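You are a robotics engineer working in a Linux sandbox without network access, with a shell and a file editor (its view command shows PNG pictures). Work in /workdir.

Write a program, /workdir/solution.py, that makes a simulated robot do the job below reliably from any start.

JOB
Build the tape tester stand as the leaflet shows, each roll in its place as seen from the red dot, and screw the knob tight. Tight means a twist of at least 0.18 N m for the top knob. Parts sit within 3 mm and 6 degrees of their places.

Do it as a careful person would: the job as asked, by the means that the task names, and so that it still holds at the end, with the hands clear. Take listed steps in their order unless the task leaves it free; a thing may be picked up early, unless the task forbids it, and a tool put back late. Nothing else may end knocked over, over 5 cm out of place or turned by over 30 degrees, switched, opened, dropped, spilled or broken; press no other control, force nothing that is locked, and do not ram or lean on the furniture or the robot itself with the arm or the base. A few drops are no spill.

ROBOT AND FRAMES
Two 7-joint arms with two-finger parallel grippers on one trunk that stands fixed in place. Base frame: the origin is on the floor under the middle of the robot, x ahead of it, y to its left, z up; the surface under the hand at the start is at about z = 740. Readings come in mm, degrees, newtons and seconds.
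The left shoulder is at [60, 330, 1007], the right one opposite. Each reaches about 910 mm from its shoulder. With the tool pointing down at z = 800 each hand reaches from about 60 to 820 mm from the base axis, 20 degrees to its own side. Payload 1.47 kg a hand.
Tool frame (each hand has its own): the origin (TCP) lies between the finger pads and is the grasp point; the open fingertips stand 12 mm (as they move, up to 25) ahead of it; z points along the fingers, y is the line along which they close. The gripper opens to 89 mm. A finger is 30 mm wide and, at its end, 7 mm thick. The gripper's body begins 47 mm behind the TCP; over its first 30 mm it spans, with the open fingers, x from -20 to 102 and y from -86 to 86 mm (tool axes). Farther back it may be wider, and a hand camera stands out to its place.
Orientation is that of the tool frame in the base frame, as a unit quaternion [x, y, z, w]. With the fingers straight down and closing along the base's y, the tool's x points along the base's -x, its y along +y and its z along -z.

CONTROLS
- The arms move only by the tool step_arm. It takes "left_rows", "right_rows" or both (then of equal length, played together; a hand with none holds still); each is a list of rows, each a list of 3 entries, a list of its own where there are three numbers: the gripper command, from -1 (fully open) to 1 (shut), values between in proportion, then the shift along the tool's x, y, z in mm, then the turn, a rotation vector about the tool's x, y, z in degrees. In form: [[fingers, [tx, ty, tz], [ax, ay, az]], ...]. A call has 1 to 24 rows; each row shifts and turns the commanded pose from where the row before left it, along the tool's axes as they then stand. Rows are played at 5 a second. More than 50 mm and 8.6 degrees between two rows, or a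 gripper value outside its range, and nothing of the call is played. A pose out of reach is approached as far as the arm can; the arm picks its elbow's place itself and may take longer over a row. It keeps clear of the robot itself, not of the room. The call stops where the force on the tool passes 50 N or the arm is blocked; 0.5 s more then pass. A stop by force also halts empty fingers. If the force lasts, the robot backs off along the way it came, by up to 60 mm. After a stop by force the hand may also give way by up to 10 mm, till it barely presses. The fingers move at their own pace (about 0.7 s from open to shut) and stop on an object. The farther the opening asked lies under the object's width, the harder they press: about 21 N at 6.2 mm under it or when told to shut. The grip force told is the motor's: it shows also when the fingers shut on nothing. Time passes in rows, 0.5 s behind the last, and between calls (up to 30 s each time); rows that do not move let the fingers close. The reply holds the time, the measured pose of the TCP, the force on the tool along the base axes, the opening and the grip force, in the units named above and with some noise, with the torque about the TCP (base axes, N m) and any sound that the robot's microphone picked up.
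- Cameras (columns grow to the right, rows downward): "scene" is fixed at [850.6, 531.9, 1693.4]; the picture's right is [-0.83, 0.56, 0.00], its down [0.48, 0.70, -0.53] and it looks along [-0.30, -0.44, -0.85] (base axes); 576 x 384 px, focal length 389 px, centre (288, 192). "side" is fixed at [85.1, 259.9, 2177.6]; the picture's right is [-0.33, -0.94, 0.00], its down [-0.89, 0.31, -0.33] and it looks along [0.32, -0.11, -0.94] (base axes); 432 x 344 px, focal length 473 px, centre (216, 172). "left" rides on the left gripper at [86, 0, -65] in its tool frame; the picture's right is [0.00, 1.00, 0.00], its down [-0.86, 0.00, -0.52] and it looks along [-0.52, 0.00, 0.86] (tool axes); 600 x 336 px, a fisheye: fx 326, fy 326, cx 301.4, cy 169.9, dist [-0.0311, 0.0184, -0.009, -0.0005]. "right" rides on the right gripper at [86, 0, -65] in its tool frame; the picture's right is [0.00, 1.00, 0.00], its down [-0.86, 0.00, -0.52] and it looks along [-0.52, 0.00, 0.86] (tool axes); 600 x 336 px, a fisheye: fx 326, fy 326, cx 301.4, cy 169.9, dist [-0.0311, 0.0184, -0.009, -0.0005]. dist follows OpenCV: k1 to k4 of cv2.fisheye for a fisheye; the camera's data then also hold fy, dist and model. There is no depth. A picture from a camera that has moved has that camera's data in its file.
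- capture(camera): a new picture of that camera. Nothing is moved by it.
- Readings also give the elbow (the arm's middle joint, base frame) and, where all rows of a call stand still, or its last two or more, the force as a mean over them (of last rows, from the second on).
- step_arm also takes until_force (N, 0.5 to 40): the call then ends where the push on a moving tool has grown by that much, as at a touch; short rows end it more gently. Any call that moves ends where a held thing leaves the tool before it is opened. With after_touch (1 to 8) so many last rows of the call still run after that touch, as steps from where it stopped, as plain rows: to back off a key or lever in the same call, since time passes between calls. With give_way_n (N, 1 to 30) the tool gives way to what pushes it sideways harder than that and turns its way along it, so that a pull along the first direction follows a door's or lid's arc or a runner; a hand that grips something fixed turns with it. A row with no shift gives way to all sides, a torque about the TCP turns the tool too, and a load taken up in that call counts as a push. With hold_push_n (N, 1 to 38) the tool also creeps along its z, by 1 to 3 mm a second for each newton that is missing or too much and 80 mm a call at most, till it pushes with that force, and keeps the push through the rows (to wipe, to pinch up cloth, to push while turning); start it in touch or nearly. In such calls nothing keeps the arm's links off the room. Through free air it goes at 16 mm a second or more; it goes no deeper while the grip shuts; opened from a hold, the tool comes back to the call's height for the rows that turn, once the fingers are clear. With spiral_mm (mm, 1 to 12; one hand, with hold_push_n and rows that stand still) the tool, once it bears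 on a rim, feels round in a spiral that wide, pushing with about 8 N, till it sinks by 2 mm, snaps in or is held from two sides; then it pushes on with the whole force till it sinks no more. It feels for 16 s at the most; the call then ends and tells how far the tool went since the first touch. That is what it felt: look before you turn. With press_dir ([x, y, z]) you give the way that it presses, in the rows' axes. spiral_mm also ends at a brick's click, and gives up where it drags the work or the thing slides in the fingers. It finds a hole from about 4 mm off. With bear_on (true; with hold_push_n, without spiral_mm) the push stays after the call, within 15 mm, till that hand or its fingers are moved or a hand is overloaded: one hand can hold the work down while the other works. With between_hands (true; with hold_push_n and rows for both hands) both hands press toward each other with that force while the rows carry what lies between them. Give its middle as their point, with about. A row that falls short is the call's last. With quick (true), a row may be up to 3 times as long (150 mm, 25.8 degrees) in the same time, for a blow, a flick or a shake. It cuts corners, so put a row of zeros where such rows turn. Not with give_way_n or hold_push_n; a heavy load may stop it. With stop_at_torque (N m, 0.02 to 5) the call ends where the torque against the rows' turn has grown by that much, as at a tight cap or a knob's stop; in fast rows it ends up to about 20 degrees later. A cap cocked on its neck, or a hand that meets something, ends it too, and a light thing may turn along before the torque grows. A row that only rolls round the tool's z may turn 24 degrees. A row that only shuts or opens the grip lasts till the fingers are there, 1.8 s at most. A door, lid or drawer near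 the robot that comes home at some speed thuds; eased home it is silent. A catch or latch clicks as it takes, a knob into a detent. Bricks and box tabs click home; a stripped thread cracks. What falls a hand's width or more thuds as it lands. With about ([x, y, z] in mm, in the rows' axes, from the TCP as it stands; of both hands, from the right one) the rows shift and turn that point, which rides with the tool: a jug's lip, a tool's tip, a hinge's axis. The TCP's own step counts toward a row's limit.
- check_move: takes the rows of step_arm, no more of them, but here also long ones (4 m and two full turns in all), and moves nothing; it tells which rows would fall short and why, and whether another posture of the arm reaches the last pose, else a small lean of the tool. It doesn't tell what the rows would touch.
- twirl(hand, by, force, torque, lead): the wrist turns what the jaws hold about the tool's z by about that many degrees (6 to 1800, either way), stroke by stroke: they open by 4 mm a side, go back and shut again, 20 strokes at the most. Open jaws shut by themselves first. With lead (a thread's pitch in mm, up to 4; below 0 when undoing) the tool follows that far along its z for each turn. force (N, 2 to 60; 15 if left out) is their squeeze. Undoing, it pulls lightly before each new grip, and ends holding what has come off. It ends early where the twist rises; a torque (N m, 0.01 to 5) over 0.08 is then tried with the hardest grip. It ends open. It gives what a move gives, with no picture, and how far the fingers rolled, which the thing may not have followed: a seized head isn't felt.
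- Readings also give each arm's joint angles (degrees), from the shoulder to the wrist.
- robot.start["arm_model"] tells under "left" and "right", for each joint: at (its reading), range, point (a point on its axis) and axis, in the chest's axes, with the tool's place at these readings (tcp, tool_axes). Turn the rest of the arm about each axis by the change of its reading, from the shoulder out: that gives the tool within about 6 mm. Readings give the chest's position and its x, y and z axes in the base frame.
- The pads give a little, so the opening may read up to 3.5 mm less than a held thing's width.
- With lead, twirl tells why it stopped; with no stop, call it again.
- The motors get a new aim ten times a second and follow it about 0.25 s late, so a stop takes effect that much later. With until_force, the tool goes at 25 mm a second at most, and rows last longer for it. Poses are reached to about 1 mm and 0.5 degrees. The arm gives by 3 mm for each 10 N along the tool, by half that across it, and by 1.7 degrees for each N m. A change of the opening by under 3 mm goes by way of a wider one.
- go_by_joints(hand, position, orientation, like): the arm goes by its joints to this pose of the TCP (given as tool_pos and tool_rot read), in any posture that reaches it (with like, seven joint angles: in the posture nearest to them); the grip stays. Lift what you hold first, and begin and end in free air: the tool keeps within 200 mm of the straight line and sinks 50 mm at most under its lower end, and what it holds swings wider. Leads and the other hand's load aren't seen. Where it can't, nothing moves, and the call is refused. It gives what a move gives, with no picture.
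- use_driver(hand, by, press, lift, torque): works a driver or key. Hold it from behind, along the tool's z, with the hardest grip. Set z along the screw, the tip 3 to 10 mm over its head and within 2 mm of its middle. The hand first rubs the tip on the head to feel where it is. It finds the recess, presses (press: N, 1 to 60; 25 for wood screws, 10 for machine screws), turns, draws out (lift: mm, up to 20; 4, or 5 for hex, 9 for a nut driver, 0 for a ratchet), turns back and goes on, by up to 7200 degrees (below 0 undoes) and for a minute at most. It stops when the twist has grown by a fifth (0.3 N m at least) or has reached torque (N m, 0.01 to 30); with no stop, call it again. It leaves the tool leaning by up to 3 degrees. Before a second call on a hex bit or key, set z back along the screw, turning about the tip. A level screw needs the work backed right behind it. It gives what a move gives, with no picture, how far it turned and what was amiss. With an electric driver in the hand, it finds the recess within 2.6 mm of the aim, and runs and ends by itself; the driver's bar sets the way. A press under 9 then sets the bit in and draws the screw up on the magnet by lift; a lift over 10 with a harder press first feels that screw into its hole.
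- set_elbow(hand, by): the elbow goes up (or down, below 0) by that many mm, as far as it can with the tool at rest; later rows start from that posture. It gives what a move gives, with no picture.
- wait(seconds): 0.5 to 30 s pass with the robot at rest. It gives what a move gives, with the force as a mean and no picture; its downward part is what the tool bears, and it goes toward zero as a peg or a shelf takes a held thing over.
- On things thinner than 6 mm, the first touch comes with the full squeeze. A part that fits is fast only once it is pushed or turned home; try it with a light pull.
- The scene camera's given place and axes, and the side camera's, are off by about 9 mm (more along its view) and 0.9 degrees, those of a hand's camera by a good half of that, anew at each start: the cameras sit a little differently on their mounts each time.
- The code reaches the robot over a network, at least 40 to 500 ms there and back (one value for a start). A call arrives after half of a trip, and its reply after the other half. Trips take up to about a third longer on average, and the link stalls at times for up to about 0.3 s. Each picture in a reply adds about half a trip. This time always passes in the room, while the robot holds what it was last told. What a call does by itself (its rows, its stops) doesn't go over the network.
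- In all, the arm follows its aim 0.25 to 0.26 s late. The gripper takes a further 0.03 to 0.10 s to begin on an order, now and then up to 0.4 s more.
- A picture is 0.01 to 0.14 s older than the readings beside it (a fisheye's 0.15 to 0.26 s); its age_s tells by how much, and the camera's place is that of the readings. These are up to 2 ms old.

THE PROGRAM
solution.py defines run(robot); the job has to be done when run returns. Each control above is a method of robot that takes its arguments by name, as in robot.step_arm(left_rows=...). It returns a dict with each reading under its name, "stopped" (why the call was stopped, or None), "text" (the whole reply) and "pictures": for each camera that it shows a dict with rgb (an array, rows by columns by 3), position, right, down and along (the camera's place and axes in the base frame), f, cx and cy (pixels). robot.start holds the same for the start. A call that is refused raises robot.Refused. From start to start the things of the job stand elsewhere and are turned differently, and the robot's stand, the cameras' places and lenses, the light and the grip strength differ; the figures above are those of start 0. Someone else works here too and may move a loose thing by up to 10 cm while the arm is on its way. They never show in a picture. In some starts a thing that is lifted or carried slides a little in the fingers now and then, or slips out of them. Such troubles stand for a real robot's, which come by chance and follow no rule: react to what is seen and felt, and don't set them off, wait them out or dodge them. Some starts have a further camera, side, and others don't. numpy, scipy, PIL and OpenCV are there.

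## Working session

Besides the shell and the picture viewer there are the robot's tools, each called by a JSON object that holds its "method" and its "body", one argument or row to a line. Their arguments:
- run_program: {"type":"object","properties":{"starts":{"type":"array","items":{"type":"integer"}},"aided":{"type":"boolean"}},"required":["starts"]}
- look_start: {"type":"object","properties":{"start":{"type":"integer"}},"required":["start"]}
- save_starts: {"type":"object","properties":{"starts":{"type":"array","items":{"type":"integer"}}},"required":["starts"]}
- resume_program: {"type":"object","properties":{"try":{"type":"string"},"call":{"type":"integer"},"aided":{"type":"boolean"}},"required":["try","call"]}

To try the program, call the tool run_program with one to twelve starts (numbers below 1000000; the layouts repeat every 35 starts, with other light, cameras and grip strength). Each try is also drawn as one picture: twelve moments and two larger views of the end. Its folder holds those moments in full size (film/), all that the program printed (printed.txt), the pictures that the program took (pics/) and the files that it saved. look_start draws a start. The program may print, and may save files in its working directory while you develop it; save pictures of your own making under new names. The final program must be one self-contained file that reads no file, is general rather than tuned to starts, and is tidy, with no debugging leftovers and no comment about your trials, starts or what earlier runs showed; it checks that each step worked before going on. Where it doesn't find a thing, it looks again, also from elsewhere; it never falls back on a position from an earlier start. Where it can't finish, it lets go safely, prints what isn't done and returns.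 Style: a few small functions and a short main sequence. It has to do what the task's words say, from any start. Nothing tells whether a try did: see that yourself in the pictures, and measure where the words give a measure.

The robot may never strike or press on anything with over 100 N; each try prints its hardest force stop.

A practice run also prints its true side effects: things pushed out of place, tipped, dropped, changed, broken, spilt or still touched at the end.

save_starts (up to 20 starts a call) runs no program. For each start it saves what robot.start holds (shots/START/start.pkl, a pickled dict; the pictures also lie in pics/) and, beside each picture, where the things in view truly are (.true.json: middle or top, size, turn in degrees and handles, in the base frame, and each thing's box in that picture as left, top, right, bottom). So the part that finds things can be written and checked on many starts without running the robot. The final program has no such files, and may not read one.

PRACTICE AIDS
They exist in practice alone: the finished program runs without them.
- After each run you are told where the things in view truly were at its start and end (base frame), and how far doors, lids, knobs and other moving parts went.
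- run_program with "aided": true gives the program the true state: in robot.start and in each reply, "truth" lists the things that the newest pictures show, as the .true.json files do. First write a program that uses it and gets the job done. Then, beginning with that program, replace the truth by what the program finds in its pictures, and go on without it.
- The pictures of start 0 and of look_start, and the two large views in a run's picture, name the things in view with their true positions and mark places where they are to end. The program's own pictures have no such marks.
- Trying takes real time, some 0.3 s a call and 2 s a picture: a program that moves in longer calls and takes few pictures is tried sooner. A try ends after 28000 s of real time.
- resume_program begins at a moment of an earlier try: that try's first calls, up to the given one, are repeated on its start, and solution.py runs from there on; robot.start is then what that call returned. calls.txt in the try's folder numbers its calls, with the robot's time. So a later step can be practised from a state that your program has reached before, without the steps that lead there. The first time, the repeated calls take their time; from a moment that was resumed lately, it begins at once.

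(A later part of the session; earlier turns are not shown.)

```bash
cd /workdir && cat src/40_world.py src/50_plan.py
```

```text
# --------------------------------------------------------------- the table

@dataclass(frozen=True)
class Kind:
    width: float      # where the fingers take it
    profile: tuple    # radius and height along its side
    tips: tuple       # heights of the fingertips over its base, the best first
    travel: float     # how far it goes down from the first touch to its seat
    rests: tuple = ()  # tilts at which it may come to rest after a fall

    @property
    def height(self):
        return self.profile[-1][1]

    @property
    def radius(self):
        return max(self.profile)[0]

    def body(self):
        return np.vstack([circle(height * UP, radius, 48) for radius, height in self.profile])


KINDS = {"peg": Kind(26, ((11.5, 0), (12.9, 1.5), (12.9, 36.5), (11.5, 38)), (16,), 10, (55, 90)),
         "knob": Kind(31, ((10, 0), (10.5, 3), (15.7, 9.5), (16, 20), (12, 26)), (7, 13), 10, (61, 90, 123, 180)),
         "roll": Kind(43, ((21.5, 0), (21.5, 20)), (5, 10, 14), 28),
         "shelf": Kind(29, ((69, 0), (69, 15), (15, 51)), (26,), 61)}
# Hue and saturation of the tapes, and each tier's rolls anticlockwise from the red dot.
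TAPES = {"red": (3, 0.56), "orange": (29, 0.6), "yellow": (48, 0.57), "green": (102, 0.36),
         "teal": (181, 0.42), "blue": (224, 0.43), "purple": (275, 0.42), "pink": (342, 0.24)}
TIERS = (("yellow", "green", "blue", "red"), ("orange", "teal", "purple", "pink"))
SHELF_SEAT, STUD_TOP = 94.0, 155.0


@dataclass(eq=False)
class Part:
    kind: str
    place: np.ndarray
    name: str

    def tilt(self):
        return norm(self.place[3:5])

    def along(self, share):
        """A point on its axis, from the base (0) to the top (1)."""
        return placed(share * KINDS[self.kind].height * UP[None], self.place)[0]

    def body(self):
        return placed(KINDS[self.kind].body(), self.place)

    def spot(self):
        """The point of the floor under its middle."""
        return np.r_[self.along(0.5)[:2], self.body()[:, 2].min()]

    def on_stand(self):
        return self.spot()[2] > TABLE + 9

    def openings(self, yaw):
        """The fingers' opening on the way to it, and shut on it."""
        width = np.ptp(self.body() @ heading(yaw + 90)) if self.tilt() else KINDS[self.kind].width
        return width + (7 if self.tilt() or self.on_stand() else 18), width

    def blocks(self):
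        if self.kind == "shelf":
            return [column(self.place, 69, 15), column(self.place, 15, 51)]
        return [wall(self.along(0.25), self.along(0.75), KINDS[self.kind].radius, self.body()[:, 2].max())]


def resting(kind, spot, tilt, way):
    """The place of a part that lies over the spot, with its top tilted toward that way."""
    place = np.r_[0, 0, 0, tilt * heading(way + 90.0)[:2], way]
    return place + np.r_[spot - Part(kind, place, kind).spot(), 0, 0, 0]


@dataclass
class Stand:
    """What is built so far. The decks are the places of the foot and, later, the shelf."""
    decks: list
    pegs: tuple = field(default_factory=lambda: ([], []))
    rolls: tuple = field(default_factory=lambda: ([], []))
    knob: Part = None

    def outline(self):
        tier = len(self.decks) - 1
        return deck_outline(tier, self.pegs[tier])

    def move_to(self, place):
        self.decks = [np.r_[place[:2], deck[2:]] for deck in self.decks[:-1]] + [place]

    def mouths(self, tier):
        return placed(np.array([slot(tier, index) for index in range(4)]), self.decks[tier])

    def seat(self, kind, index):
        """The place where a part belongs."""
        deck = self.decks[-1]
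        if kind in ("shelf", "knob"):
            return deck + [0, 0, SHELF_SEAT if kind == "shelf" else KINDS["shelf"].height, 0, 0, 0]
        mouth = self.mouths(len(self.decks) - 1)[index]
        return np.r_[mouth - (10 * UP if kind == "peg" else 0), 0, 0, 0]

    def blocks(self):
        foot = self.decks[0]
        rows = [column(foot, r, h) for r, h in ((78, 24), (13, SHELF_SEAT), (9, 141), (5, STUD_TOP))]
        rows += [row for shelf in self.decks[1:] for row in Part("shelf", shelf, "shelf").blocks()]
        rows += self.knob.blocks() if self.knob else []
        for tier in range(len(self.decks)):
            mouths = self.mouths(tier)
            rows += [column(mouths[index], 13, 28) for index in self.pegs[tier]]
            rows += [column(mouths[index], 21.5, 20) for index in self.rolls[tier]]
        return rows


def column(base, radius, height):
    return wall(base, base, radius, base[2] + height)


def wall(start, end, radius, top):
    """Everything under top and within radius of a line on the table is blocked."""
    return [*start[:2], *end[:2], radius, top]


@dataclass
class World:
    stand: Stand
    todo: list                   # the steps that are left, each a part's name and its slot
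    loose: list = field(default_factory=list)
    trays: list = field(default_factory=list)
    leaflet: np.ndarray = None
    back: float = 0.0            # the way in which the leaflet leans
    right_limit: float = -460.0  # the hands keep to the left of this; parts seen farther out widen it

    @property
    def wanted(self):
        return [name for name, _ in self.todo]

    def behind_leaflet(self, points):
        return dot((points - self.leaflet) * [1, 1, 0], heading(self.back))

    def tray_depth(self, point):
        """How far inside a tray the point lies; below 0 if outside."""
        return max([cv2.pointPolygonTest(tray.astype(np.float32), point[:2].tolist(), True) for tray in self.trays],
                   default=-1000)

    def floor(self, point, tilt=0.0):
        """The point on which a part comes to rest there. If nearly upright, it sinks into a hole of the stand."""
        if norm((point - self.stand.decks[-1][:3])[:2]) > 78:
            return np.r_[point[:2], TABLE + 4 * (self.tray_depth(point) > 0)]
        mouths = self.stand.mouths(len(self.stand.decks) - 1)
        return np.r_[point[:2], mouths[0, 2] - 9 * (tilt < 45 and norm((mouths - point)[:, :2]).min() < 13)]

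    def blocks(self, without=None):
        back, left = heading(self.back), heading(self.back + 90)
        rows = self.stand.blocks()
        rows += [row for part in self.loose if part is not without for row in part.blocks()]
        rows += [wall(tray[k - 1], tray[k], 6, TABLE + 11) for tray in self.trays for k in range(4)]
        rows += [wall(self.leaflet + d * back - 205 * left, self.leaflet + d * back + 205 * left, 8, TABLE + 1.8 * d + 12)
                 for d in range(5, 160, 10)]
        rows.append(wall(self.leaflet + 285 * back - 900 * left, self.leaflet + 285 * back + 900 * left, 100, 3000))
        rows.append(wall((0, self.right_limit - 100), (1200, self.right_limit - 100), 100, 3000))
        return np.array(rows)


def best_views(views, point):
    """The views that show the point, the steepest first."""
    def merit(view):
        rim = view.project(circle(point + 20 * UP, 25.0, 12)[None])
        return view.read(view.clear, rim).min() + unit(view.eye - point)[2]
    return sorted(views, key=merit, reverse=True)


def contour(view, kind, place):
    """The outline of a tipped part in this view: its silhouette, and the rim of an end that faces the camera."""
    body, eye = KINDS[kind].body(), (view.eye - place[:3]) @ attitude(place)
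    hull = cv2.convexHull(view.project(placed(body, place)).astype(np.float32), returnPoints=False)[:, 0]
    corners = body[np.r_[hull, hull[0]]]
    length = np.r_[0, np.cumsum(norm(np.diff(corners, axis=0)))]
    points = np.stack([np.interp(np.linspace(0, length[-1], 57)[1:], length, c) for c in corners.T], -1)
    along = unit(np.roll(points, 1, 0) - np.roll(points, -1, 0))
    out = unit(np.cross(along, eye - points))
    rows = [edge(points, out * np.sign(dot(out, points - body.mean(0)))[:, None], along, BROWN if kind == "peg" else GREEN)]
    for end, facing in ((0, -1), (-1, 1)):
        radius, height = KINDS[kind].profile[end]
        rim = loop(height, radius, ANY)
        if facing * unit(eye - height * UP)[2] > 0.3:
            rows.append(rim[rim[:, 3:6] @ unit(eye * [1, 1, 0]) > 0.3])
            rows += [THREAD] * (kind == "knob" and end == 0)
    return np.vstack(rows)


def measure(view, part, whole=False):
    """The part as the view shows it near where it is thought to be, and the share of its outline that is seen.

    An upright part is measured by its top, unless its whole silhouette is asked for."""
    spot, tilt, way = part.spot(), part.tilt(), part.place[5]
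    free = freedom(3, yaw=3 * (part.kind == "shelf"))
    if tilt:
        turns = [resting(part.kind, spot, tilt + more, way + further) - part.place for more, further in ((1.5, 0), (0, 7))]
        free = np.vstack([free, *turns])
    outline = contour(view, part.kind, part.place) if tilt or whole else OUTLINES[part.kind]
    place, share = fit(view, outline, part.place, free)
    return replace(part, place=place), share


def scan(view, outline, guess, span):
    """The place, level with the guess, that gives the most contrast along the outline, and that contrast."""
    outline, normals = in_sight(view, outline, guess)
    if len(outline) < 12:
        return guess, 0.0
    for step, count, width in ((3.0, span // 3, 5.0), (1.0, 3, 2.0), (0.3, 3, 0.9)):
        steps = step * np.arange(-count, count + 1)
        shifts = np.stack(np.meshgrid(steps, steps, [0.0]), -1).reshape(-1, 1, 3)
        score = sharpness(view, outline, normals, placed(outline[:, :3], guess) + shifts, width)
        guess = guess + np.r_[shifts[score.argmax(), 0], 0, 0, 0]
    return guess, score.max()


def identify(world, views, part):
    """Try all the ways in which a peg or the knob may lie near its spot, and measure it in the likeliest."""
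    def match(tilt, way):
        place = resting(part.kind, world.floor(part.spot(), tilt), tilt, way)
        scans = [scan(view, contour(view, part.kind, place), place, 15) for view in views]
        return sum(score for _, score in scans), replace(part, place=scans[0][0])

    upright = match(0, 0)
    tipped = max((match(*rest) for rest in product(KINDS[part.kind].rests, range(0, 360, 12))), key=lambda t: t[0])
    standing = max((measure(views[0], upright[1], whole) for whole in (False, True)), key=lambda pair: pair[1])
    lying = measure(views[0], tipped[1])
    return standing if 1.16 * upright[0] * standing[1] > tipped[0] * lying[1] else lying


def name_rolls(views, rolls, names):
    """Give each roll the wanted colour that it is most like."""
    def chroma(hue, saturation):
        return saturation * heading(float(hue))

    seen = []
    for roll in rolls:
        view = best_views(views, roll.place[:3])[0]
        tape = np.median(view.read(view.rgb, view.project(circle(roll.place[:3] + 20 * UP, 19.0, 24)[None])), 1)
        seen.append(chroma(*cv2.cvtColor(tape[None], cv2.COLOR_RGB2HSV)[0, 0, :2]))
    cost = norm(np.reshape(seen, (-1, 1, 3)) - np.reshape([chroma(*TAPES[name]) for name in names], (-1, 3))) ** 2
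    pairs = zip(*linear_sum_assignment(cost))
    return [Part("roll", rolls[i].place, names[j]) for i, j in pairs if cost[i, j] < 0.3 ** 2]


def find_parts(world, views, cells, like):
    """Fill in the trays and the upright parts that are still wanted. Gives what may be parts but doesn't fit."""
    behind, beside = world.behind_leaflet(cells), dot(cells - world.leaflet, heading(world.back + 90))
    free = (behind < 150) & ((behind < -8) | (abs(beside) > 218)) & (norm(cells - world.stand.decks[0][:3]) > 86)
    shelves = peaks(cells, like["shelf"] * free, 0.65, 100)[:"shelf" in world.wanted]
    for centre in shelves:
        free &= norm(cells - centre) > 76
    world.trays = find_trays(cells, like["tray"] * free)
    world.loose, suspects = [], []
    for kind, least in (("shelf", 0), ("roll", 0.2), ("peg", 0.4), ("knob", 0.35)):
        found = []
        for centre in shelves if kind == "shelf" else peaks(cells, like[kind] * free, least, 24)[:14]:
            view = best_views(views, centre)[0]
            guess = Part(kind, np.r_[world.floor(centre), 0, 0, hole_phase(view, centre)], kind)
            part, share = measure(view, guess)
            if share > 0.55:
                found.append(part)
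                free &= norm((cells - part.place[:3])[..., :2]) > KINDS[kind].radius + 10
            elif KINDS[kind].rests:
                suspects.append(guess)
        colours = [name for name in world.wanted if name in TAPES]
        world.loose += name_rolls(views, found, colours) if kind == "roll" else found[:world.wanted.count(kind)]
    world.right_limit = min([world.right_limit] + [part.place[1] - 120 for part in world.loose])
    return suspects


def suspects_on(stand, views):
    """What looks like a peg or the knob on top of the stand, where none belongs."""
    tier, deck = len(stand.decks) - 1, stand.decks[-1]
    mouths = stand.mouths(tier)
    cells = grid(deck[:2] - 120, deck[:2] + 120, mouths[0, 2] - 4)
    like, free = likeness(views, cells), norm((cells - deck[:3])[..., :2]) < 75
    for index in stand.pegs[tier]:
        free &= norm(cells - mouths[index]) > 22
    return [Part(kind, np.r_[centre, 0, 0, 0], kind) for kind in ("peg", "knob")
            for centre in peaks(cells, like[kind] * free, 0.35, 24)]


def knob_on_stud(stand, views):
    """The knob, if two views or more show it on the stud."""
    place = stand.seat("knob", 0) + [0, 0, 4, 0, 0, 0]
    inside = circle(place[:3] + 18 * UP, 6.0, 12)[None]
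    shown = [view.read(view.tint(*KNOB_TINT), view.project(inside)).mean() > 0.5 for view in views]
    return Part("knob", place, "knob") if sum(shown) >= 2 else None


def find_fallen(world, views, suspects):
    """Take the likeliest suspects for the parts that are still missing."""
    def missing(part):
        return [other.name for other in world.loose].count(part.name) < world.wanted.count(part.name)

    found = [identify(world, best_views(views, part.spot())[:3], part) for part in suspects if missing(part)]
    for part, share in sorted(found, key=lambda pair: -pair[1]):
        if share > 0.33 and missing(part) and all(norm(part.spot() - other.spot()) > 20 for other in world.loose):
            world.loose.append(part)


def find_stand(view, stand, least=0.4):
    """Measure the stand where it was, else search round there. Gives how far it has moved."""
    before, tier, outline = stand.decks[-1], len(stand.decks) - 1, stand.outline()
    place, share = fit(view, outline, before, freedom(1.5, yaw=1.5))
    if share < least:
        rim = RIMS[tier]
        centre = fit(view, rim, scan(view, rim, before, 120)[0], freedom(3))[0]
        tries = [fit(view, outline, centre + [0, 0, 0, 0, 0, turn], freedom(1.5, yaw=4)) for turn in range(-40, 41, 10)]
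        place, share = max(tries, key=lambda t: t[1])
    if share < least:
        raise Trouble("the stand is not in sight")
    stand.move_to(place)
    return norm(place[:2] - before[:2]) + abs(place[5] - before[5])


# ---------------------------------------------------------------- planning

LEANS = (-15.0, 0.0, 12.0, 25.0, 35.0, 43.0, 50.0, 57.0)
YAWS = np.arange(0.0, 360.0, 10.0)
CRUISE, STROKE = 985.0, 300.0
PULLS = (0, 30, -30, 60, -60, 90, 120, 150, 180, 210, 240)
LENS = np.array([86.0, 0, -65])
PARKED = {"left": np.array([350.0, 600, 1100, 0, 0]), "right": np.array([380.0, -330, 1150, 0, 0])}


@dataclass
class Hold:
    """How a part sits in the hand: its base in the tool frame, the lean at which it is put down, its yaw there."""
    kind: str
    offset: np.ndarray
    lean: float
    width: float
    twist: float = 0.0

    def pose(self, base, yaw):
        """The hand's pose, or poses, with the part's base there."""
        pose = np.stack(np.broadcast_arrays(0.0, 0.0, 0.0, yaw, self.lean), -1)
        pose[..., :3] = base[:3] - tool_axes(pose) @ self.offset
        return pose

    def place(self, pose):
        return np.r_[pose[:3] + tool_axes(pose) @ self.offset, 0, 0, pose[3] + self.twist]

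    def balls(self):
        rim = circle(11 * UP, KINDS[self.kind].radius - 9, 16) @ tool_axes(np.array([0, 0, 0, 0, self.lean]))
        return np.c_[self.offset + rim, np.full(16, 11)]


def finger_length(opening):
    return np.interp(opening, [26, 45, 65, 89], [25, 23.5, 20, 12])


def planned_hold(kind, lean, tips):
    """The hold whose lowest fingertip corner is so far over the part's base."""
    x, slant, width = np.clip(-lean / 3, -11, 11), np.radians(lean), KINDS[kind].width
    rise = tips + (15 - abs(x)) * abs(np.sin(slant))
    return Hold(kind, np.array([x - rise * np.sin(slant), 0, finger_length(width) + rise * np.cos(slant)]), lean, width)


def hold_on(part, pose, tip_by):
    """The hold on a part that is taken at this pose and put down with so much more lean."""
    axes = tool_axes(pose + [0, 0, 0, 0, tip_by])
    body = (part.body() - pose[:3]) @ tool_axes(pose) @ axes.T
    base = np.r_[body.mean(0)[:2], body[:, 2].min()] if part.tilt() else part.place[:3] - pose[:3]
    return Hold(part.kind, base @ axes * [1, 0, 1], pose[4] + tip_by, part.openings(pose[3])[1], part.place[5] - pose[3])


def hand_balls(opening, shut_to):
    """Balls (x, y, z, radius) in the tool frame that fill the hand, with the fingers at two openings."""
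    balls = [(-44, 0, -92, 19), (-44, 0, -110, 19), (87, 0, -77, 18), (99, 0, -84, 19), (62, 0, -108, 15),
             (0, 0, -170, 42), (0, 0, -210, 46), (0, 0, -250, 52)]
    balls += [(x, y, -62, 17) for x in (-4, 12) for y in (-38, -13, 13, 38)]
    balls += [(x, y, z, 23) for x in (-15, 15) for y in (-32, 0, 32) for z in (-95, -132)]
    for width in (opening, shut_to):
        tip = finger_length(width)
        for s in (1, -1):
            balls += [(x, s * (width / 2 + 4), tip - 3.5, 4) for x in (-12, -6, 0, 6, 12)]
            balls += [(x, s * (width / 2 + 7), tip - z, 8) for x in (-8, 8) for z in (17, 30, 43)]
            balls += [(0, s * (width / 2 + y), tip - z, 13) for y, z in ((22, 52), (36, 72))]
    return np.array(balls, float)


def ball_centres(poses, balls):
    return poses[..., None, :3] + balls[:, :3] @ np.swapaxes(tool_axes(poses), -1, -2)


def clearance(side, poses, balls, blocks):
    """The least gap between the hand and anything else, the other hand included."""
    other = PARKED["left" if side == "right" else "right"]
    blocks = np.vstack([blocks, wall(other - 300 * np.eye(5)[0], other + 60 * np.eye(5)[0], 100, 3000)])
    points = ball_centres(poses, balls)
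    gap = points[..., 2] - TABLE
    for block in blocks:
        beside, over = apart(points, block, block[2:]) - block[4], points[..., 2] - block[5]
        gap = np.minimum(gap, np.hypot(np.maximum(beside, 0), np.maximum(over, 0)))
    return (gap - balls[:, 3]).min(-1)


def comfortable(side, pose):
    return posture(side, pose)[1] & (abs(turn_of(side, pose)) < 156)


def shifted(pose, up=0.0, ahead=0.0, left=0.0):
    moved = np.array(pose)
    moved[..., :3] += up * UP + ahead * heading(pose[..., 3]) + left * heading(pose[..., 3] + 90)
    return moved


def way_up(world, side, pose, balls):
    """The freest way to cruising height in front of the leaflet, straight up and then slanting: its bend, top and least gap."""
    inward, height = unit((shoulder(side) - pose[:3]) * [1, 1, 0]), max(CRUISE - pose[2], 0)
    pulls, bends = np.array(list(product(PULLS, (0, 4, 8)))).T
    steps = np.arange(13)[:, None]
    ways = np.tile(pose, (13, len(pulls), 1))
    ways[..., :3] += (pulls * np.maximum(steps - bends, 0) / (12 - bends))[..., None] * inward + steps[..., None] * height / 12 * UP
    possible = (world.behind_leaflet(ways[-1, :, :3]) < 0) & posture(side, ways[1 if height else -1:])[1].all(0)
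    gaps = clearance(side, ways[1:], balls, world.blocks())
    best = np.argmin((np.maximum(10 - gaps, 0) ** 2).mean(0) + abs(pulls) / 4 + 1e4 * ~possible)
    return ways[bends[best], best], ways[-1, best], gaps[:, best].min()


def tightness(world, side, grasp, part):
    """The cost of a narrow way down to the part."""
    opening = part.openings(grasp[3])[0]
    return 10 * max(6 - way_up(world, side, shifted(grasp, 45), hand_balls(opening, opening))[2], 0)


def discomfort(side, poses, balls, blocks, rise):
    """The cost of working at each of these poses, coming from rise above it."""
    gap = clearance(side, poses, balls, blocks)
    possible = (gap > 1) & comfortable(side, poses) & comfortable(side, shifted(poses, rise))
    return np.where(possible, 30 / np.maximum(gap, 1) + (turn_of(side, poses) / 90) ** 2, np.inf)


def blindness(world, poses, part):
    """The cost of having the post between the hand's camera and the part."""
    miss = apart(world.stand.decks[0], part.spot(), poses[..., :3] + tool_axes(poses) @ LENS)
    return np.where(miss < 13, np.inf, 3 * np.maximum(28 - miss, 0))


def placing_costs(side, hold, seat, yaws, blocks):
    """A part comes straight down to a seat on the stand from as high as the stud."""
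    rise = TABLE + STUD_TOP + 25 - seat[2] if seat[2] > TABLE + 5 else 30
    return discomfort(side, hold.pose(seat, yaws), hand_balls(hold.width + 10, hold.width), blocks, rise)


def plans(world, part, seat, busy):
    """Ways (cost, side, pose, change of lean) to take the part and put it straight on its seat, if one is given."""
    if part.tilt():
        return righting_plans(world, part) if seat is None else []
    kind, blocks, ways = KINDS[part.kind], world.blocks(part), []
    leans = (0.0,) if part.kind == "knob" and seat is not None else LEANS
    for side, lean, tips in product(SIGN, leans, kind.tips):
        hold = planned_hold(part.kind, lean, tips)
        poses = hold.pose(part.place, YAWS)
        if not posture(side, poses)[1].any():
            continue
        cost = discomfort(side, poses, hand_balls(*part.openings(0.0)), blocks, 45) + blindness(world, poses, part)
        if seat is not None and part.kind == "shelf":
            cost += np.tile(placing_costs(side, hold, seat, YAWS + seat[5] - part.place[5], blocks).reshape(4, 9).min(0), 4)
        elif seat is not None:
            cost += placing_costs(side, hold, seat, YAWS, blocks).min()
        cost += ((lean - 22) / 18) ** 2 + (tips - kind.tips[0]) + 2 * (side != busy)
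        if cost.min() < np.inf:
            ways.append((cost.min(), side, poses[cost.argmin()], 0.0))
    return ways


def grasps_of_tipped(part, turn):
    """Poses for taking a tipped part with the hand turned so far from its axis, and how far off its middle each is."""
    yaw, spots, flaws = part.place[5] + turn, [], []
    for off, aside in product((0, -1, 1, -2, 2), (0, -2, 2)):
        along, ahead = (0, 3 * off) if turn % 180 else (0.15 * off, 0)
        spots.append(np.r_[part.along(0.5 + along)[:2], part.spot()[2]] + ahead * heading(yaw) + aside * heading(yaw + 90))
        flaws.append(off ** 2 + 3 * abs(aside))
    holds = [planned_hold(part.kind, lean, tips) for lean, tips in product(np.arange(-35.0, 58, 4), (4, 8))]
    return np.array([hold.pose(spot, yaw) for hold in holds for spot in spots]), np.tile(flaws, len(holds))


def righting_plans(world, part):
    """Ways to take a tipped part and stand it up by a change of lean, or else to lay it down in the open."""
    ways, tilt, blocks = [], part.tilt(), world.blocks(part)
    needed = [min(tilt, 90)] + [tilt - 180] * int(part.kind == "peg" and tilt > 80)
    for turn in (0, 90, 180, 270):
        poses, flaws = grasps_of_tipped(part, turn)
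        balls, across = hand_balls(*part.openings(part.place[5] + turn)), turn % 180
        costs = {side: discomfort(side, poses, balls, blocks, 45) + blindness(world, poses, part) + flaws for side in SIGN}
        changes = [(0.0, 40 + across / 10)]
        changes += [(share * angle * (1 - turn / 90), extra) for angle in needed for share, extra in ((1, 0), (0.8, 4))] * (not across)
        for side, (tip_by, extra) in product(SIGN, changes):
            usable = [k for k in np.argsort(costs[side]) if costs[side][k] < np.inf and -35 <= poses[k, 4] + tip_by <= 57]
            for k in usable[:40]:
                release = hold_on(part, poses[k], tip_by).pose(TABLE * UP, 0.0)
                gap = (ball_centres(release, balls)[:, 2] - TABLE - balls[:, 3]).min()
                if gap > 2:
                    ways.append((costs[side][k] + extra + 10 / gap, side, poses[k], tip_by))
    return ways


def placing_yaw(world, side, hold, seat):
    if hold.kind == "knob":
        return bearing(seat[:3] - shoulder(side)) + STROKE / 2
    yaws = seat[5] - hold.twist + np.arange(0.0, 360.0, 90.0) if hold.kind == "shelf" else YAWS
    cost = placing_costs(side, hold, seat, yaws, world.blocks())
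    if cost.min() == np.inf:
        raise Trouble(f"the {hold.kind} can't be placed as it is held")
    return yaws[cost.argmin()]


def free_spot(world, side, hold):
    """The hand's pose for setting its part down on bare table, where it is easy to take up again."""
    blocks, foot = world.blocks(), world.stand.decks[0][:3]
    spots = np.stack(np.meshgrid(np.arange(360.0, 640, 20), np.arange(-360.0, 420, 20), [TABLE]), -1).reshape(-1, 3)
    room = (apart(spots[:, None], blocks, blocks[:, 2:]) - blocks[:, 4]).min(1) - KINDS[hold.kind].radius
    merit = np.minimum(room, 70) - 0.1 * norm(spots - foot) - 0.1 * abs(spots[:, 0] - 420)
    for k in np.argsort(-merit):
        if room[k] > 12 and world.tray_depth(spots[k]) < 0:
            cost = placing_costs(side, hold, spots[k], YAWS, blocks)
            if cost.min() < np.inf:
                return hold.pose(spots[k], YAWS[cost.argmin()])
    raise Trouble(f"there is no room to set the {hold.kind} down")
```

```bash
cd /workdir && cat src/60_hand.py src/70_job.py
```

```text
# ------------------------------------------------------------------ moving

class Hand:
    """One arm. Its aim is the commanded pose and its pose the measured one."""

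    def __init__(self, robot, side):
        self.robot, self.side = robot, side
        self.opening, self.hold, self.mount, self.grey = 89.0, None, None, None
        self.note(robot.start)
        self.aim = self.pose.copy()

    def note(self, reply):
        yaw, pitch, _ = Rotation.from_quat(reply[f"{self.side}_tool_rot"]).as_euler("ZYX", degrees=True)
        self.pose = np.r_[reply[f"{self.side}_tool_pos"], yaw, -pitch]
        self.width, self.squeeze = reply[f"{self.side}_width"], reply[f"{self.side}_grasp_force"]
        self.reply = reply

    def call(self, control, **arguments):
        try:
            self.note(getattr(self.robot, control)(**arguments))
        except self.robot.Refused as refusal:
            raise Refusal(f"{control} was refused: {refusal}")
        if self.reply["stopped"]:
            self.aim = self.pose.copy()
        if self.hold and abs(self.width - self.hold.width) > 12:
            lost, self.hold = self.hold, None
            self.grip(lost.width + 10)
            raise Slip(f"the {lost.kind} has left the fingers")
        return not self.reply["stopped"]

    def send(self, moves, **options):
        rows = [[1 - 2 * self.opening / 89, *np.array(move, float).tolist()] for move in moves]
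        return self.call("step_arm", **{f"{self.side}_rows": rows}, **options)

    def play(self, poses, **options):
        """Go through these poses, one a row. Tells whether the call ran to its end."""
        moves = []
        for pose in poses:
            axes = tool_axes(self.aim)
            turn = Rotation.from_matrix(axes.T @ tool_axes(pose)).as_rotvec(degrees=True)
            moves.append(((pose - self.aim)[:3] @ axes, turn))
            self.aim = np.array(pose)
        return self.send(moves, **options)

    def glide(self, goal, step=20.0, **options):
        """Go in a straight line. Tells whether the hand got there without touching anything."""
        goal = np.r_[goal[:3], self.aim[3] + wrap(goal[3] - self.aim[3]), goal[4]]
        count = int(max(norm((goal - self.aim)[:3]) / step, norm((goal - self.aim)[3:]) / 4) + 0.99)
        poses = np.linspace(self.aim, goal, count + 1)[1:]
        if not all(self.play(poses[k:k + 24], **options) for k in range(0, count, 24)):
            return False
        if norm((self.pose - goal)[:3]) > 10:
            self.aim = self.pose.copy()
            raise Trouble("the arm fell short")
        return True

    def creep(self, goal, step=8.0):
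        if not self.glide(goal, step, until_force=4):
            raise Trouble("the hand met something on its way")

    def roll(self, by, step, **options):
        """Turn about the upright fingers. Tells whether the turn ran to its end."""
        count = int(max(np.ceil(abs(by) / step), 1))
        self.aim = self.aim + [0, 0, 0, by, 0]
        return self.send([([0, 0, 0], [0, 0, -by / count])] * count, **options)

    def grip(self, opening):
        self.opening = opening
        self.play([self.aim])

    def jump(self, pose):
        if not self.call("go_by_joints", hand=self.side, position=pose[:3].tolist(), like=posture(self.side, pose)[0].tolist(),
                         orientation=Rotation.from_matrix(tool_axes(pose)).as_quat().tolist()):
            raise Trouble("the arm was stopped on its way")
        self.aim = np.array(pose)

    def hop(self, choices):
        """Jump to the first of these poses to which the arm finds a way."""
        for pose in choices:
            with suppress(Refusal):
                return self.jump(pose)

    def cruise(self, goal):
        """Cross high over the table in short hops, with the wrist turning the way that it can."""
        ends = [np.r_[pose[:3], turn_of(self.side, pose), pose[4]] for pose in (self.aim, goal)]
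        count = int(np.ceil(max(abs(ends[1] - ends[0]) / [300, 300, 300, 70, 40]) - 0.002))
        for pose in np.linspace(*ends, count + 1)[1:-1]:
            pose[3] += bearing(pose[:3] - shoulder(self.side))
            choices = np.array([[*pose[:4], min(pose[4], 30) + change] for change in (0, -10, 10, -20, 20, -30)])
            self.hop(choices[posture(self.side, choices)[1]])
        self.hop([goal] if count else [])
        if not self.glide(goal):
            raise Trouble("the arm was stopped on its way")

    def way_up(self, world, pose):
        width = self.width if self.hold else self.opening
        balls = np.vstack([hand_balls(width, width)] + ([self.hold.balls()] if self.hold else []))
        return way_up(world, self.side, pose, balls)[:2]

    def rise(self, world):
        if self.aim[2] < CRUISE - 2 and not all(map(self.glide, self.way_up(world, self.aim))):
            raise Trouble("the hand met something on its way up")

    def travel(self, world, goal):
        """Go up, across and carefully down to the goal; a goal up high may be drawn in to be within reach."""
        bend, top = self.way_up(world, goal)
        self.rise(world)
        self.cruise(top)
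        if goal[2] < CRUISE:
            self.creep(bend)
            self.creep(goal)

    def look(self):
        self.call("wait", seconds=0.5)
        picture = self.robot.capture(camera=self.side)["pictures"][self.side]
        if self.mount is None:
            self.mount = np.r_[stated_axes(picture) @ (picture["position"] - self.pose[:3]), 0, 0, 0]
            self.grey = table_grey(picture)
        return View(picture, self.pose[:3], self.mount, self.grey)


def engage(hands, world, side):
    """Park the other hand and give this one."""
    for hand in hands.values():
        if hand.side != side:
            hand.rise(world)
            hand.cruise(PARKED[hand.side])
    return hands.get(side)


# ------------------------------------------------------- looking the table over

CELLS = grid([200, -660], [990, 660], TABLE)
# Turn from the arm's direction, lean, height, and the shift ahead and to the left of the post.
CALIBRATION = ((145, -10, CRUISE, 20, 0), (70, 0, CRUISE, 20, 0), (0, 25, 915, -55, 125), (0, 35, 835, -85, 0),
               (0, 25, 915, -55, -125), (-70, 0, CRUISE, 20, 0))


def survey(hands, round_=0):
    """Pictures of the whole table, by side; each round takes them from somewhat other places."""
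    views = {side: [] for side in hands}
    across = {"left": (290, 190, 390)[round_ % 3], "right": (-250, -320, -150)[round_ % 3]}
    for x, lean in ((480, 15), (610, 22), (745, 27)):
        for side in ("left", "right") if round_ % 3 == 2 else ("right", "left"):
            hands[side].jump(np.array([x, across[side], 1105.0, 0, lean]))
        for side, hand in hands.items():
            views[side].append(hand.look())
    return views


def calibrate(hand, world):
    """Find the camera's true mount, and the foot's place, from several views of the foot."""
    foot, views, places = world.stand.decks[0], [], []
    for turn, lean, height, ahead, left in CALIBRATION:
        yaw = bearing(foot[:3] - shoulder(hand.side)) + turn
        pose = shifted(np.r_[foot[:2], height, yaw, lean], 0, ahead, left)
        if height == CRUISE or comfortable(hand.side, pose):
            hand.travel(world, pose)
            views.append(hand.look())
            place, share = fit(views[-1], RIMS[0], foot, freedom(6, 7))
            if share < 0.5:
                raise Trouble("the foot is not where it was")
            places.append(place)
    yaw = dot_side(views, places)
    places = [fit(view, OUTLINES["foot"], np.r_[place[:5], yaw], freedom(1, 2, 1, 3))[0] for view, place in zip(views, places)]
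    mount, foot, misfit = solve_mount(views, places, hand.mount)
    if misfit > 0.3:
        raise Trouble("the views of the foot disagree")
    hand.mount = mount
    world.stand.move_to(foot)


def get_ready(hands, todo, round_):
    views = survey(hands, round_)
    like = likeness(views["left"] + views["right"], CELLS)
    sureness, leaflet, back = find_leaflet(CELLS, like["edge"])
    feet = peaks(CELLS, like["foot"] * (CELLS[..., 0] < leaflet[0]), 0.55, 200)
    if not feet or sureness < 0.4:
        raise Trouble("the foot or the leaflet is not in sight")
    world = World(Stand([np.r_[feet[0], 0, 0, 0]]), todo, leaflet=leaflet, back=back)
    try:
        for side in ("right", "left"):
            calibrate(engage(hands, world, side), world)
            for view in views[side]:
                view.set_mount(hands[side].mount)
    except Trouble:
        engage(hands, world, None)
        raise
    take_stock(world, views["left"] + views["right"])
    return world


def take_stock(world, views):
    suspects = suspects_on(world.stand, views)
    for view, shelf in product(views, world.stand.decks[1:]):
        view.hide(np.vstack([circle(shelf[:3] + h * UP, 69.0, 24) for h in (0, 40)]))
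    like = likeness(views, CELLS)
    sureness, leaflet, back = find_leaflet(CELLS, like["edge"])
    if sureness > 0.6:
        world.leaflet, world.back = leaflet, back
    find_fallen(world, views, suspects + find_parts(world, views, CELLS, like))


def look_again(hands, world, round_):
    engage(hands, world, None)
    for hand in hands.values():
        hand.grip(89)
    views = sum(survey(hands, round_).values(), [])
    stand = world.stand
    find_stand(best_views(views, stand.decks[-1][:3])[0], stand)
    stand.knob = knob_on_stud(stand, views) if world.wanted == ["knob"] else None
    if stand.knob is None:
        take_stock(world, views)


# ------------------------------------------------------- taking and placing

def sight(hand, world, part, afresh=False):
    """Measure the part; afresh, also find out how it lies."""
    view = hand.look()
    seen, share = measure(view, part)
    if afresh and KINDS[part.kind].rests and (share < 0.6 or part.kind == "knob"):
        seen, share = identify(world, [view], part)
    elif part.kind == "peg" and share < 0.45:
        seen, share = measure(view, part, whole=True)
    if share < (0.45 if part.kind == "peg" else 0.33):
        raise Trouble(f"the {part.name} is not where it was")
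    part.place = seen.place


def pick(hand, world, part, grasp, tip_by):
    """Look at the part from just above and again between the fingers, then shut them on it and lift it.

    Tells whether it lay as thought; if not, it stays where it is."""
    thought, (opening, width) = replace(part), part.openings(grasp[3])
    hand.rise(world)
    hand.grip(opening)
    hand.travel(world, shifted(grasp, 45))
    sight(hand, world, part, afresh=True)
    if attitude(part.place)[:, 2] @ attitude(thought.place)[:, 2] < 0.98:
        return False
    thought, grasp = replace(part), grasp + np.r_[part.spot() - thought.spot(), 0, 0]
    if clearance(hand.side, grasp, hand_balls(opening, width), world.blocks(part)) < -1:
        return False
    hand.creep(shifted(grasp, 40))
    hand.creep(grasp, 5)
    sight(hand, world, part)
    if norm(part.spot() - thought.spot()) > 4 + 3 * bool(part.tilt()):
        raise Trouble(f"the {part.name} has shifted")
    hold = replace(hold_on(part, hand.pose, tip_by), lean=grasp[4] + tip_by)
    hand.grip(0)
    if abs(hand.width - width) > 3 + 2 * bool(part.tilt()):
        hand.grip(opening)
        raise Trouble(f"the fingers did not get the {part.name}")
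    hand.hold = hold
    world.loose.remove(part)
    hand.glide(shifted(hand.aim, 45), 10)
    return True


def check_hold(hand, view):
    """Measure how the part sits in the fingers. Gives how far it has slid."""
    hold, guess = hand.hold, hand.hold.place(hand.pose)
    ahead, left = heading(hand.pose[3]), heading(hand.pose[3] + 90)
    ways = np.array([[*ahead, 0, 0, 0], [*left, 0, 0, 0], [*UP, 0, 0, 0], [0, 0, 0, *-left], [0, 0, 0, *UP]])
    count = 4 + (hold.kind == "shelf")
    firm, slid = (fit(view, OUTLINES[hold.kind], guess, (np.c_[spread] * ways)[:count])
                  for spread in ([0.3, 0.1, 0.6, 0.05, 0.5], [3, 0.3, 4, 6, 1]))
    place, share = slid if firm[1] < min(0.6, slid[1] - 0.15) else firm
    if share < 0.3:
        raise Trouble(f"the {hold.kind} sits askew in the fingers")
    offset = (place[:3] - hand.pose[:3]) @ tool_axes(hand.pose)
    tilt = dot(place[3:6], -left)
    hand.hold = replace(hold, offset=offset, lean=hand.pose[4] - tilt if abs(tilt) > 1.5 else hold.lean, twist=place[5] - hand.pose[3])
    return norm(offset - hold.offset) + abs(hand.hold.lean - hold.lean)


def let_go(hand):
    width, hand.hold = hand.hold.width, None
    hand.grip(width + 10)
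    with suppress(Trouble):
        hand.glide(shifted(hand.aim, 35), 8)


def set_down(hand, world):
    """Stand the part in the hand on a free piece of table."""
    pose = free_spot(world, hand.side, hand.hold)
    hand.travel(world, shifted(pose, 30))
    hand.glide(shifted(pose, -12), 3, until_force=3)
    place = hand.hold.place(hand.pose)
    place[2] = TABLE
    let_go(hand)
    return place


def make_room(world, stray):
    """Give up the seated peg nearest to a fallen part, so that it is cleared off and put in anew."""
    stand, tier = world.stand, len(world.stand.decks) - 1
    index = min(stand.pegs[tier], key=lambda k: norm(stand.mouths(tier)[k] - stray.spot()))
    stand.pegs[tier].remove(index)
    world.loose.append(Part("peg", stand.seat("peg", index), "peg"))
    world.todo.insert(1, ("peg", index))


def choose(hands, world, round_):
    """A way to take the next step's part, and its seat if it can go straight there.

    Whatever has fallen onto the stand is cleared off first. Late rounds pass over the best ways."""
    (name, index), stand = world.todo[0], world.stand
    busy = max(hands, key=lambda side: norm((hands[side].aim - PARKED[side])[:3]))
    strays = [part for part in world.loose if part.on_stand()]
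    parts = strays or [part for part in world.loose if part.name == name]
    if not parts:
        raise Trouble(f"no {name} is in sight")
    for seat in [None] if strays else [stand.seat(parts[0].kind, index), None]:
        ways = [(*way, part, seat) for part in parts for way in plans(world, part, seat, busy)]
        ways = sorted(ways, key=lambda way: way[0])[:20]
        ways.sort(key=lambda way: way[0] + tightness(world, way[1], way[2], way[4]))
        if ways:
            return ways[max(round_ - 2, 0) % len(ways)][1:]
    if strays and name == "peg" and stand.pegs[len(stand.decks) - 1]:
        make_room(world, strays[0])
        return choose(hands, world, round_)
    raise Trouble(f"no hand can get at the {parts[0].name}")


def fetch(hands, world, round_):
    """Take up the next step's part so that it can go to its seat, by way of the table if need be."""
    for _ in range(12):
        side, grasp, tip_by, part, seat = choose(hands, world, round_)
        hand = engage(hands, world, side)
        if pick(hand, world, part, grasp, tip_by):
            if seat is not None:
                return hand
            world.loose.append(replace(part, place=set_down(hand, world)))
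    raise Trouble(f"the {part.name} can't be taken so that it fits")


def lookout(hand, stand, yaw, lean):
    """A high pose from which the camera sees the stand past whatever the hand holds."""
    deck = stand.decks[-1]
    pose = np.r_[deck[:2], CRUISE, yaw, lean]
    eye = tool_axes(pose) @ LENS
    back = dot(eye, heading(yaw)) - (CRUISE + eye[2] - deck[2] - 20) * np.tan(np.radians(24 - lean))
    aside = 175 if hand.hold and hand.hold.kind == "shelf" else 0
    choices = [shifted(pose, 0, -np.clip(back, -80, 140), s * aside) for s in (1, -1)]
    return min(choices, key=lambda p: norm(p[:3] - shoulder(hand.side)) + 1000 * (not comfortable(hand.side, p)))


def line_up(hand, world, index):
    """Bring the part to just over its seat, measuring both as it goes. Gives the seat."""
    stand, kind = world.stand, hand.hold.kind
    for _ in range(4):
        yaw = placing_yaw(world, hand.side, hand.hold, stand.seat(kind, index))
        hand.travel(world, lookout(hand, stand, yaw, hand.hold.lean))
        view = hand.look()
        if check_hold(hand, view) + find_stand(view, stand) < 5:
            break
    seat = stand.seat(kind, index)
    if kind == "shelf":
        yaw += wrap(4 * (seat[5] - hand.hold.twist - yaw)) / 4
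    if kind == "roll":
        peg, share = fit(view, OUTLINES["peg"], seat - [0, 0, 10, 0, 0, 0], freedom(0.3))
        seat[:2] = peg[:2] if share > 0.5 else seat[:2]
    gap = KINDS[kind].travel + 7
    hand.travel(world, shifted(hand.hold.pose(seat, yaw), gap))
    view = hand.look()
    check_hold(hand, view)
    if kind != "shelf":
        deck, share = fit(view, stand.outline(), stand.decks[-1], freedom(0.4, yaw=0.4))
        if share < 0.2:
            raise Trouble("the stand is not where it was")
        seat[:2] += (deck - stand.decks[-1])[:2]
    lag = (hand.pose - hand.aim) * [0.7, 0.7, 0, 0, 0]
    hand.creep(shifted(hand.hold.pose(seat, yaw), gap - 2) - lag)
    return seat


def push_home(hand, seat):
    """Lower the part to its seat, feeling round for the way in if it catches. Tells whether it is home."""
    home = hand.hold.pose(seat, 0.0)[2]
    for attempt in range(4):
        if attempt == 2:
            hand.play([hand.aim] * 3, hold_push_n=8, spiral_mm=2.5, press_dir=(-UP @ tool_axes(hand.aim)).tolist())
            hand.aim = hand.pose.copy()
        hand.glide(np.r_[hand.aim[:2], home - 4, hand.aim[3:]], 2, until_force=6)
        if hand.pose[2] - home < 2.5:
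            return True
    return False


def insert(hand, world, index):
    kind = hand.hold.kind
    for _ in range(3):
        seat = line_up(hand, world, index)
        if push_home(hand, seat):
            return
        hand.glide(shifted(hand.hold.pose(np.r_[hand.hold.place(hand.pose)[:2], seat[2]], hand.aim[3]), KINDS[kind].travel + 12), 4)
    raise Trouble(f"the {kind} does not go in")


def seat_part(hand, world, index):
    """Put the part in, let go of it, and see that it is there. One that slips over its seat may have dropped in."""
    stand, kind, tier = world.stand, hand.hold.kind, len(world.stand.decks) - 1
    try:
        insert(hand, world, index)
        guess, least, leeway = np.r_[hand.hold.place(hand.pose)[:2], stand.seat(kind, index)[2:]], 0.35, 8
        let_go(hand)
    except Slip:
        guess, least, leeway = stand.seat(kind, index), 0.55, 3
        if norm((hand.pose - guess[:5])[:2]) > 55:
            raise
    place, share = fit(hand.look(), OUTLINES[kind], guess, freedom(1, 1, yaw=2 * (kind == "shelf")))
    if share < least or norm((place - guess)[:3]) > leeway:
        raise Trouble(f"the {kind} is not seen in its place")
    if kind == "shelf":
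        stand.decks = [np.r_[place[:2], TABLE, place[3:]], place]
    else:
        (stand.pegs if kind == "peg" else stand.rolls)[tier].append(index)


def reach_round(hands, world, kind, place, tips):
    """Bring the nearer hand's open fingers round a part on the post."""
    hand = engage(hands, world, "left" if place[1] > 0 else "right")
    hand.rise(world)
    hand.grip(KINDS[kind].width + 13)
    hand.travel(world, planned_hold(kind, 0.0, tips).pose(place, bearing(place[:3] - shoulder(hand.side))))
    return hand


def square_shelf(hands, world):
    """The shelf has some play on the post. If the work on it has turned it, turn it back."""
    stand = world.stand
    for _ in range(3):
        foot, shelf = stand.decks
        if not 1.3 < abs(foot[5] - shelf[5]) < 6:
            return
        hand = reach_round(hands, world, "shelf", shelf, 45)
        hand.grip(0)
        hand.roll(foot[5] - shelf[5], 1)
        hand.grip(KINDS["shelf"].width + 13)
        hand.travel(world, lookout(hand, stand, hand.aim[3], 0.0))
        find_stand(hand.look(), stand)


def start_thread(hand, world):
    """Set the knob on the stud and turn it under a light push, till a light pull does not lift it."""
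    for _ in range(3):
        seat = line_up(hand, world, 0)
        if hand.hold.lean:
            raise Trouble("the knob sits askew in the fingers")
        hand.glide(hand.hold.pose(seat, hand.aim[3]), 1.5, until_force=2)
        hand.roll(-STROKE, 13, hold_push_n=5, stop_at_torque=0.2)
        hand.play([shifted(hand.aim, 3)])
        if not hand.play([shifted(hand.aim, up) for up in np.arange(0.7, 16, 0.7)], until_force=4):
            return
        hand.jump(hand.pose * [1, 1, 1, 1, 0])
    raise Trouble("the knob does not take the thread")


def wind_back(hand, knob):
    """Let go of the knob, see where it is, and turn back round that place for a new stroke."""
    hand.hold = None
    hand.grip(KINDS["knob"].width + 13)
    knob.place, share = fit(hand.look(), OUTLINES["knob"], knob.place, freedom(2, 2))
    if share < 0.4:
        raise Trouble("the knob is not on the stud")
    hand.jump(planned_hold("knob", 0.0, 6).pose(knob.place, hand.aim[3]))
    hand.roll(STROKE / 2 - turn_of(hand.side, hand.aim), 23)


def twist(hand, knob, by, step, push, torque):
    """One stroke, pressing with that part of the squeeze so that the stand stays put. Tells whether the torque was reached."""
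    hand.grip(0)
    if abs(hand.width - KINDS["knob"].width) > 4:
        raise Trouble("the knob is not between the fingers")
    reached = not hand.roll(-by, step, hold_push_n=push * hand.squeeze, stop_at_torque=torque)
    wind_back(hand, knob)
    return reached


def screw_knob(hands, world, round_):
    """Put the knob on the stud, unless it is there already, and screw it tight."""
    stand = world.stand
    if not round_:
        square_shelf(hands, world)
    if stand.knob is None:
        hand = fetch(hands, world, round_)
        start_thread(hand, world)
        stand.knob = Part("knob", hand.hold.place(hand.pose), "knob")
    else:
        hand = reach_round(hands, world, "knob", stand.knob.place, 6)
    knob, seat = stand.knob, stand.seat("knob", 0)
    wind_back(hand, knob)
    if not any(twist(hand, knob, STROKE, 15, 0.2, 0.15) and twist(hand, knob, 48, 2, 0.32, 0.24) for _ in range(14)):
        raise Trouble("the knob does not get tight")
    twist(hand, knob, 24, 2, 0.32, 0.32)
    if knob.place[2] - seat[2] > 3.5:
        raise Trouble("the knob is not down on the shelf")
```

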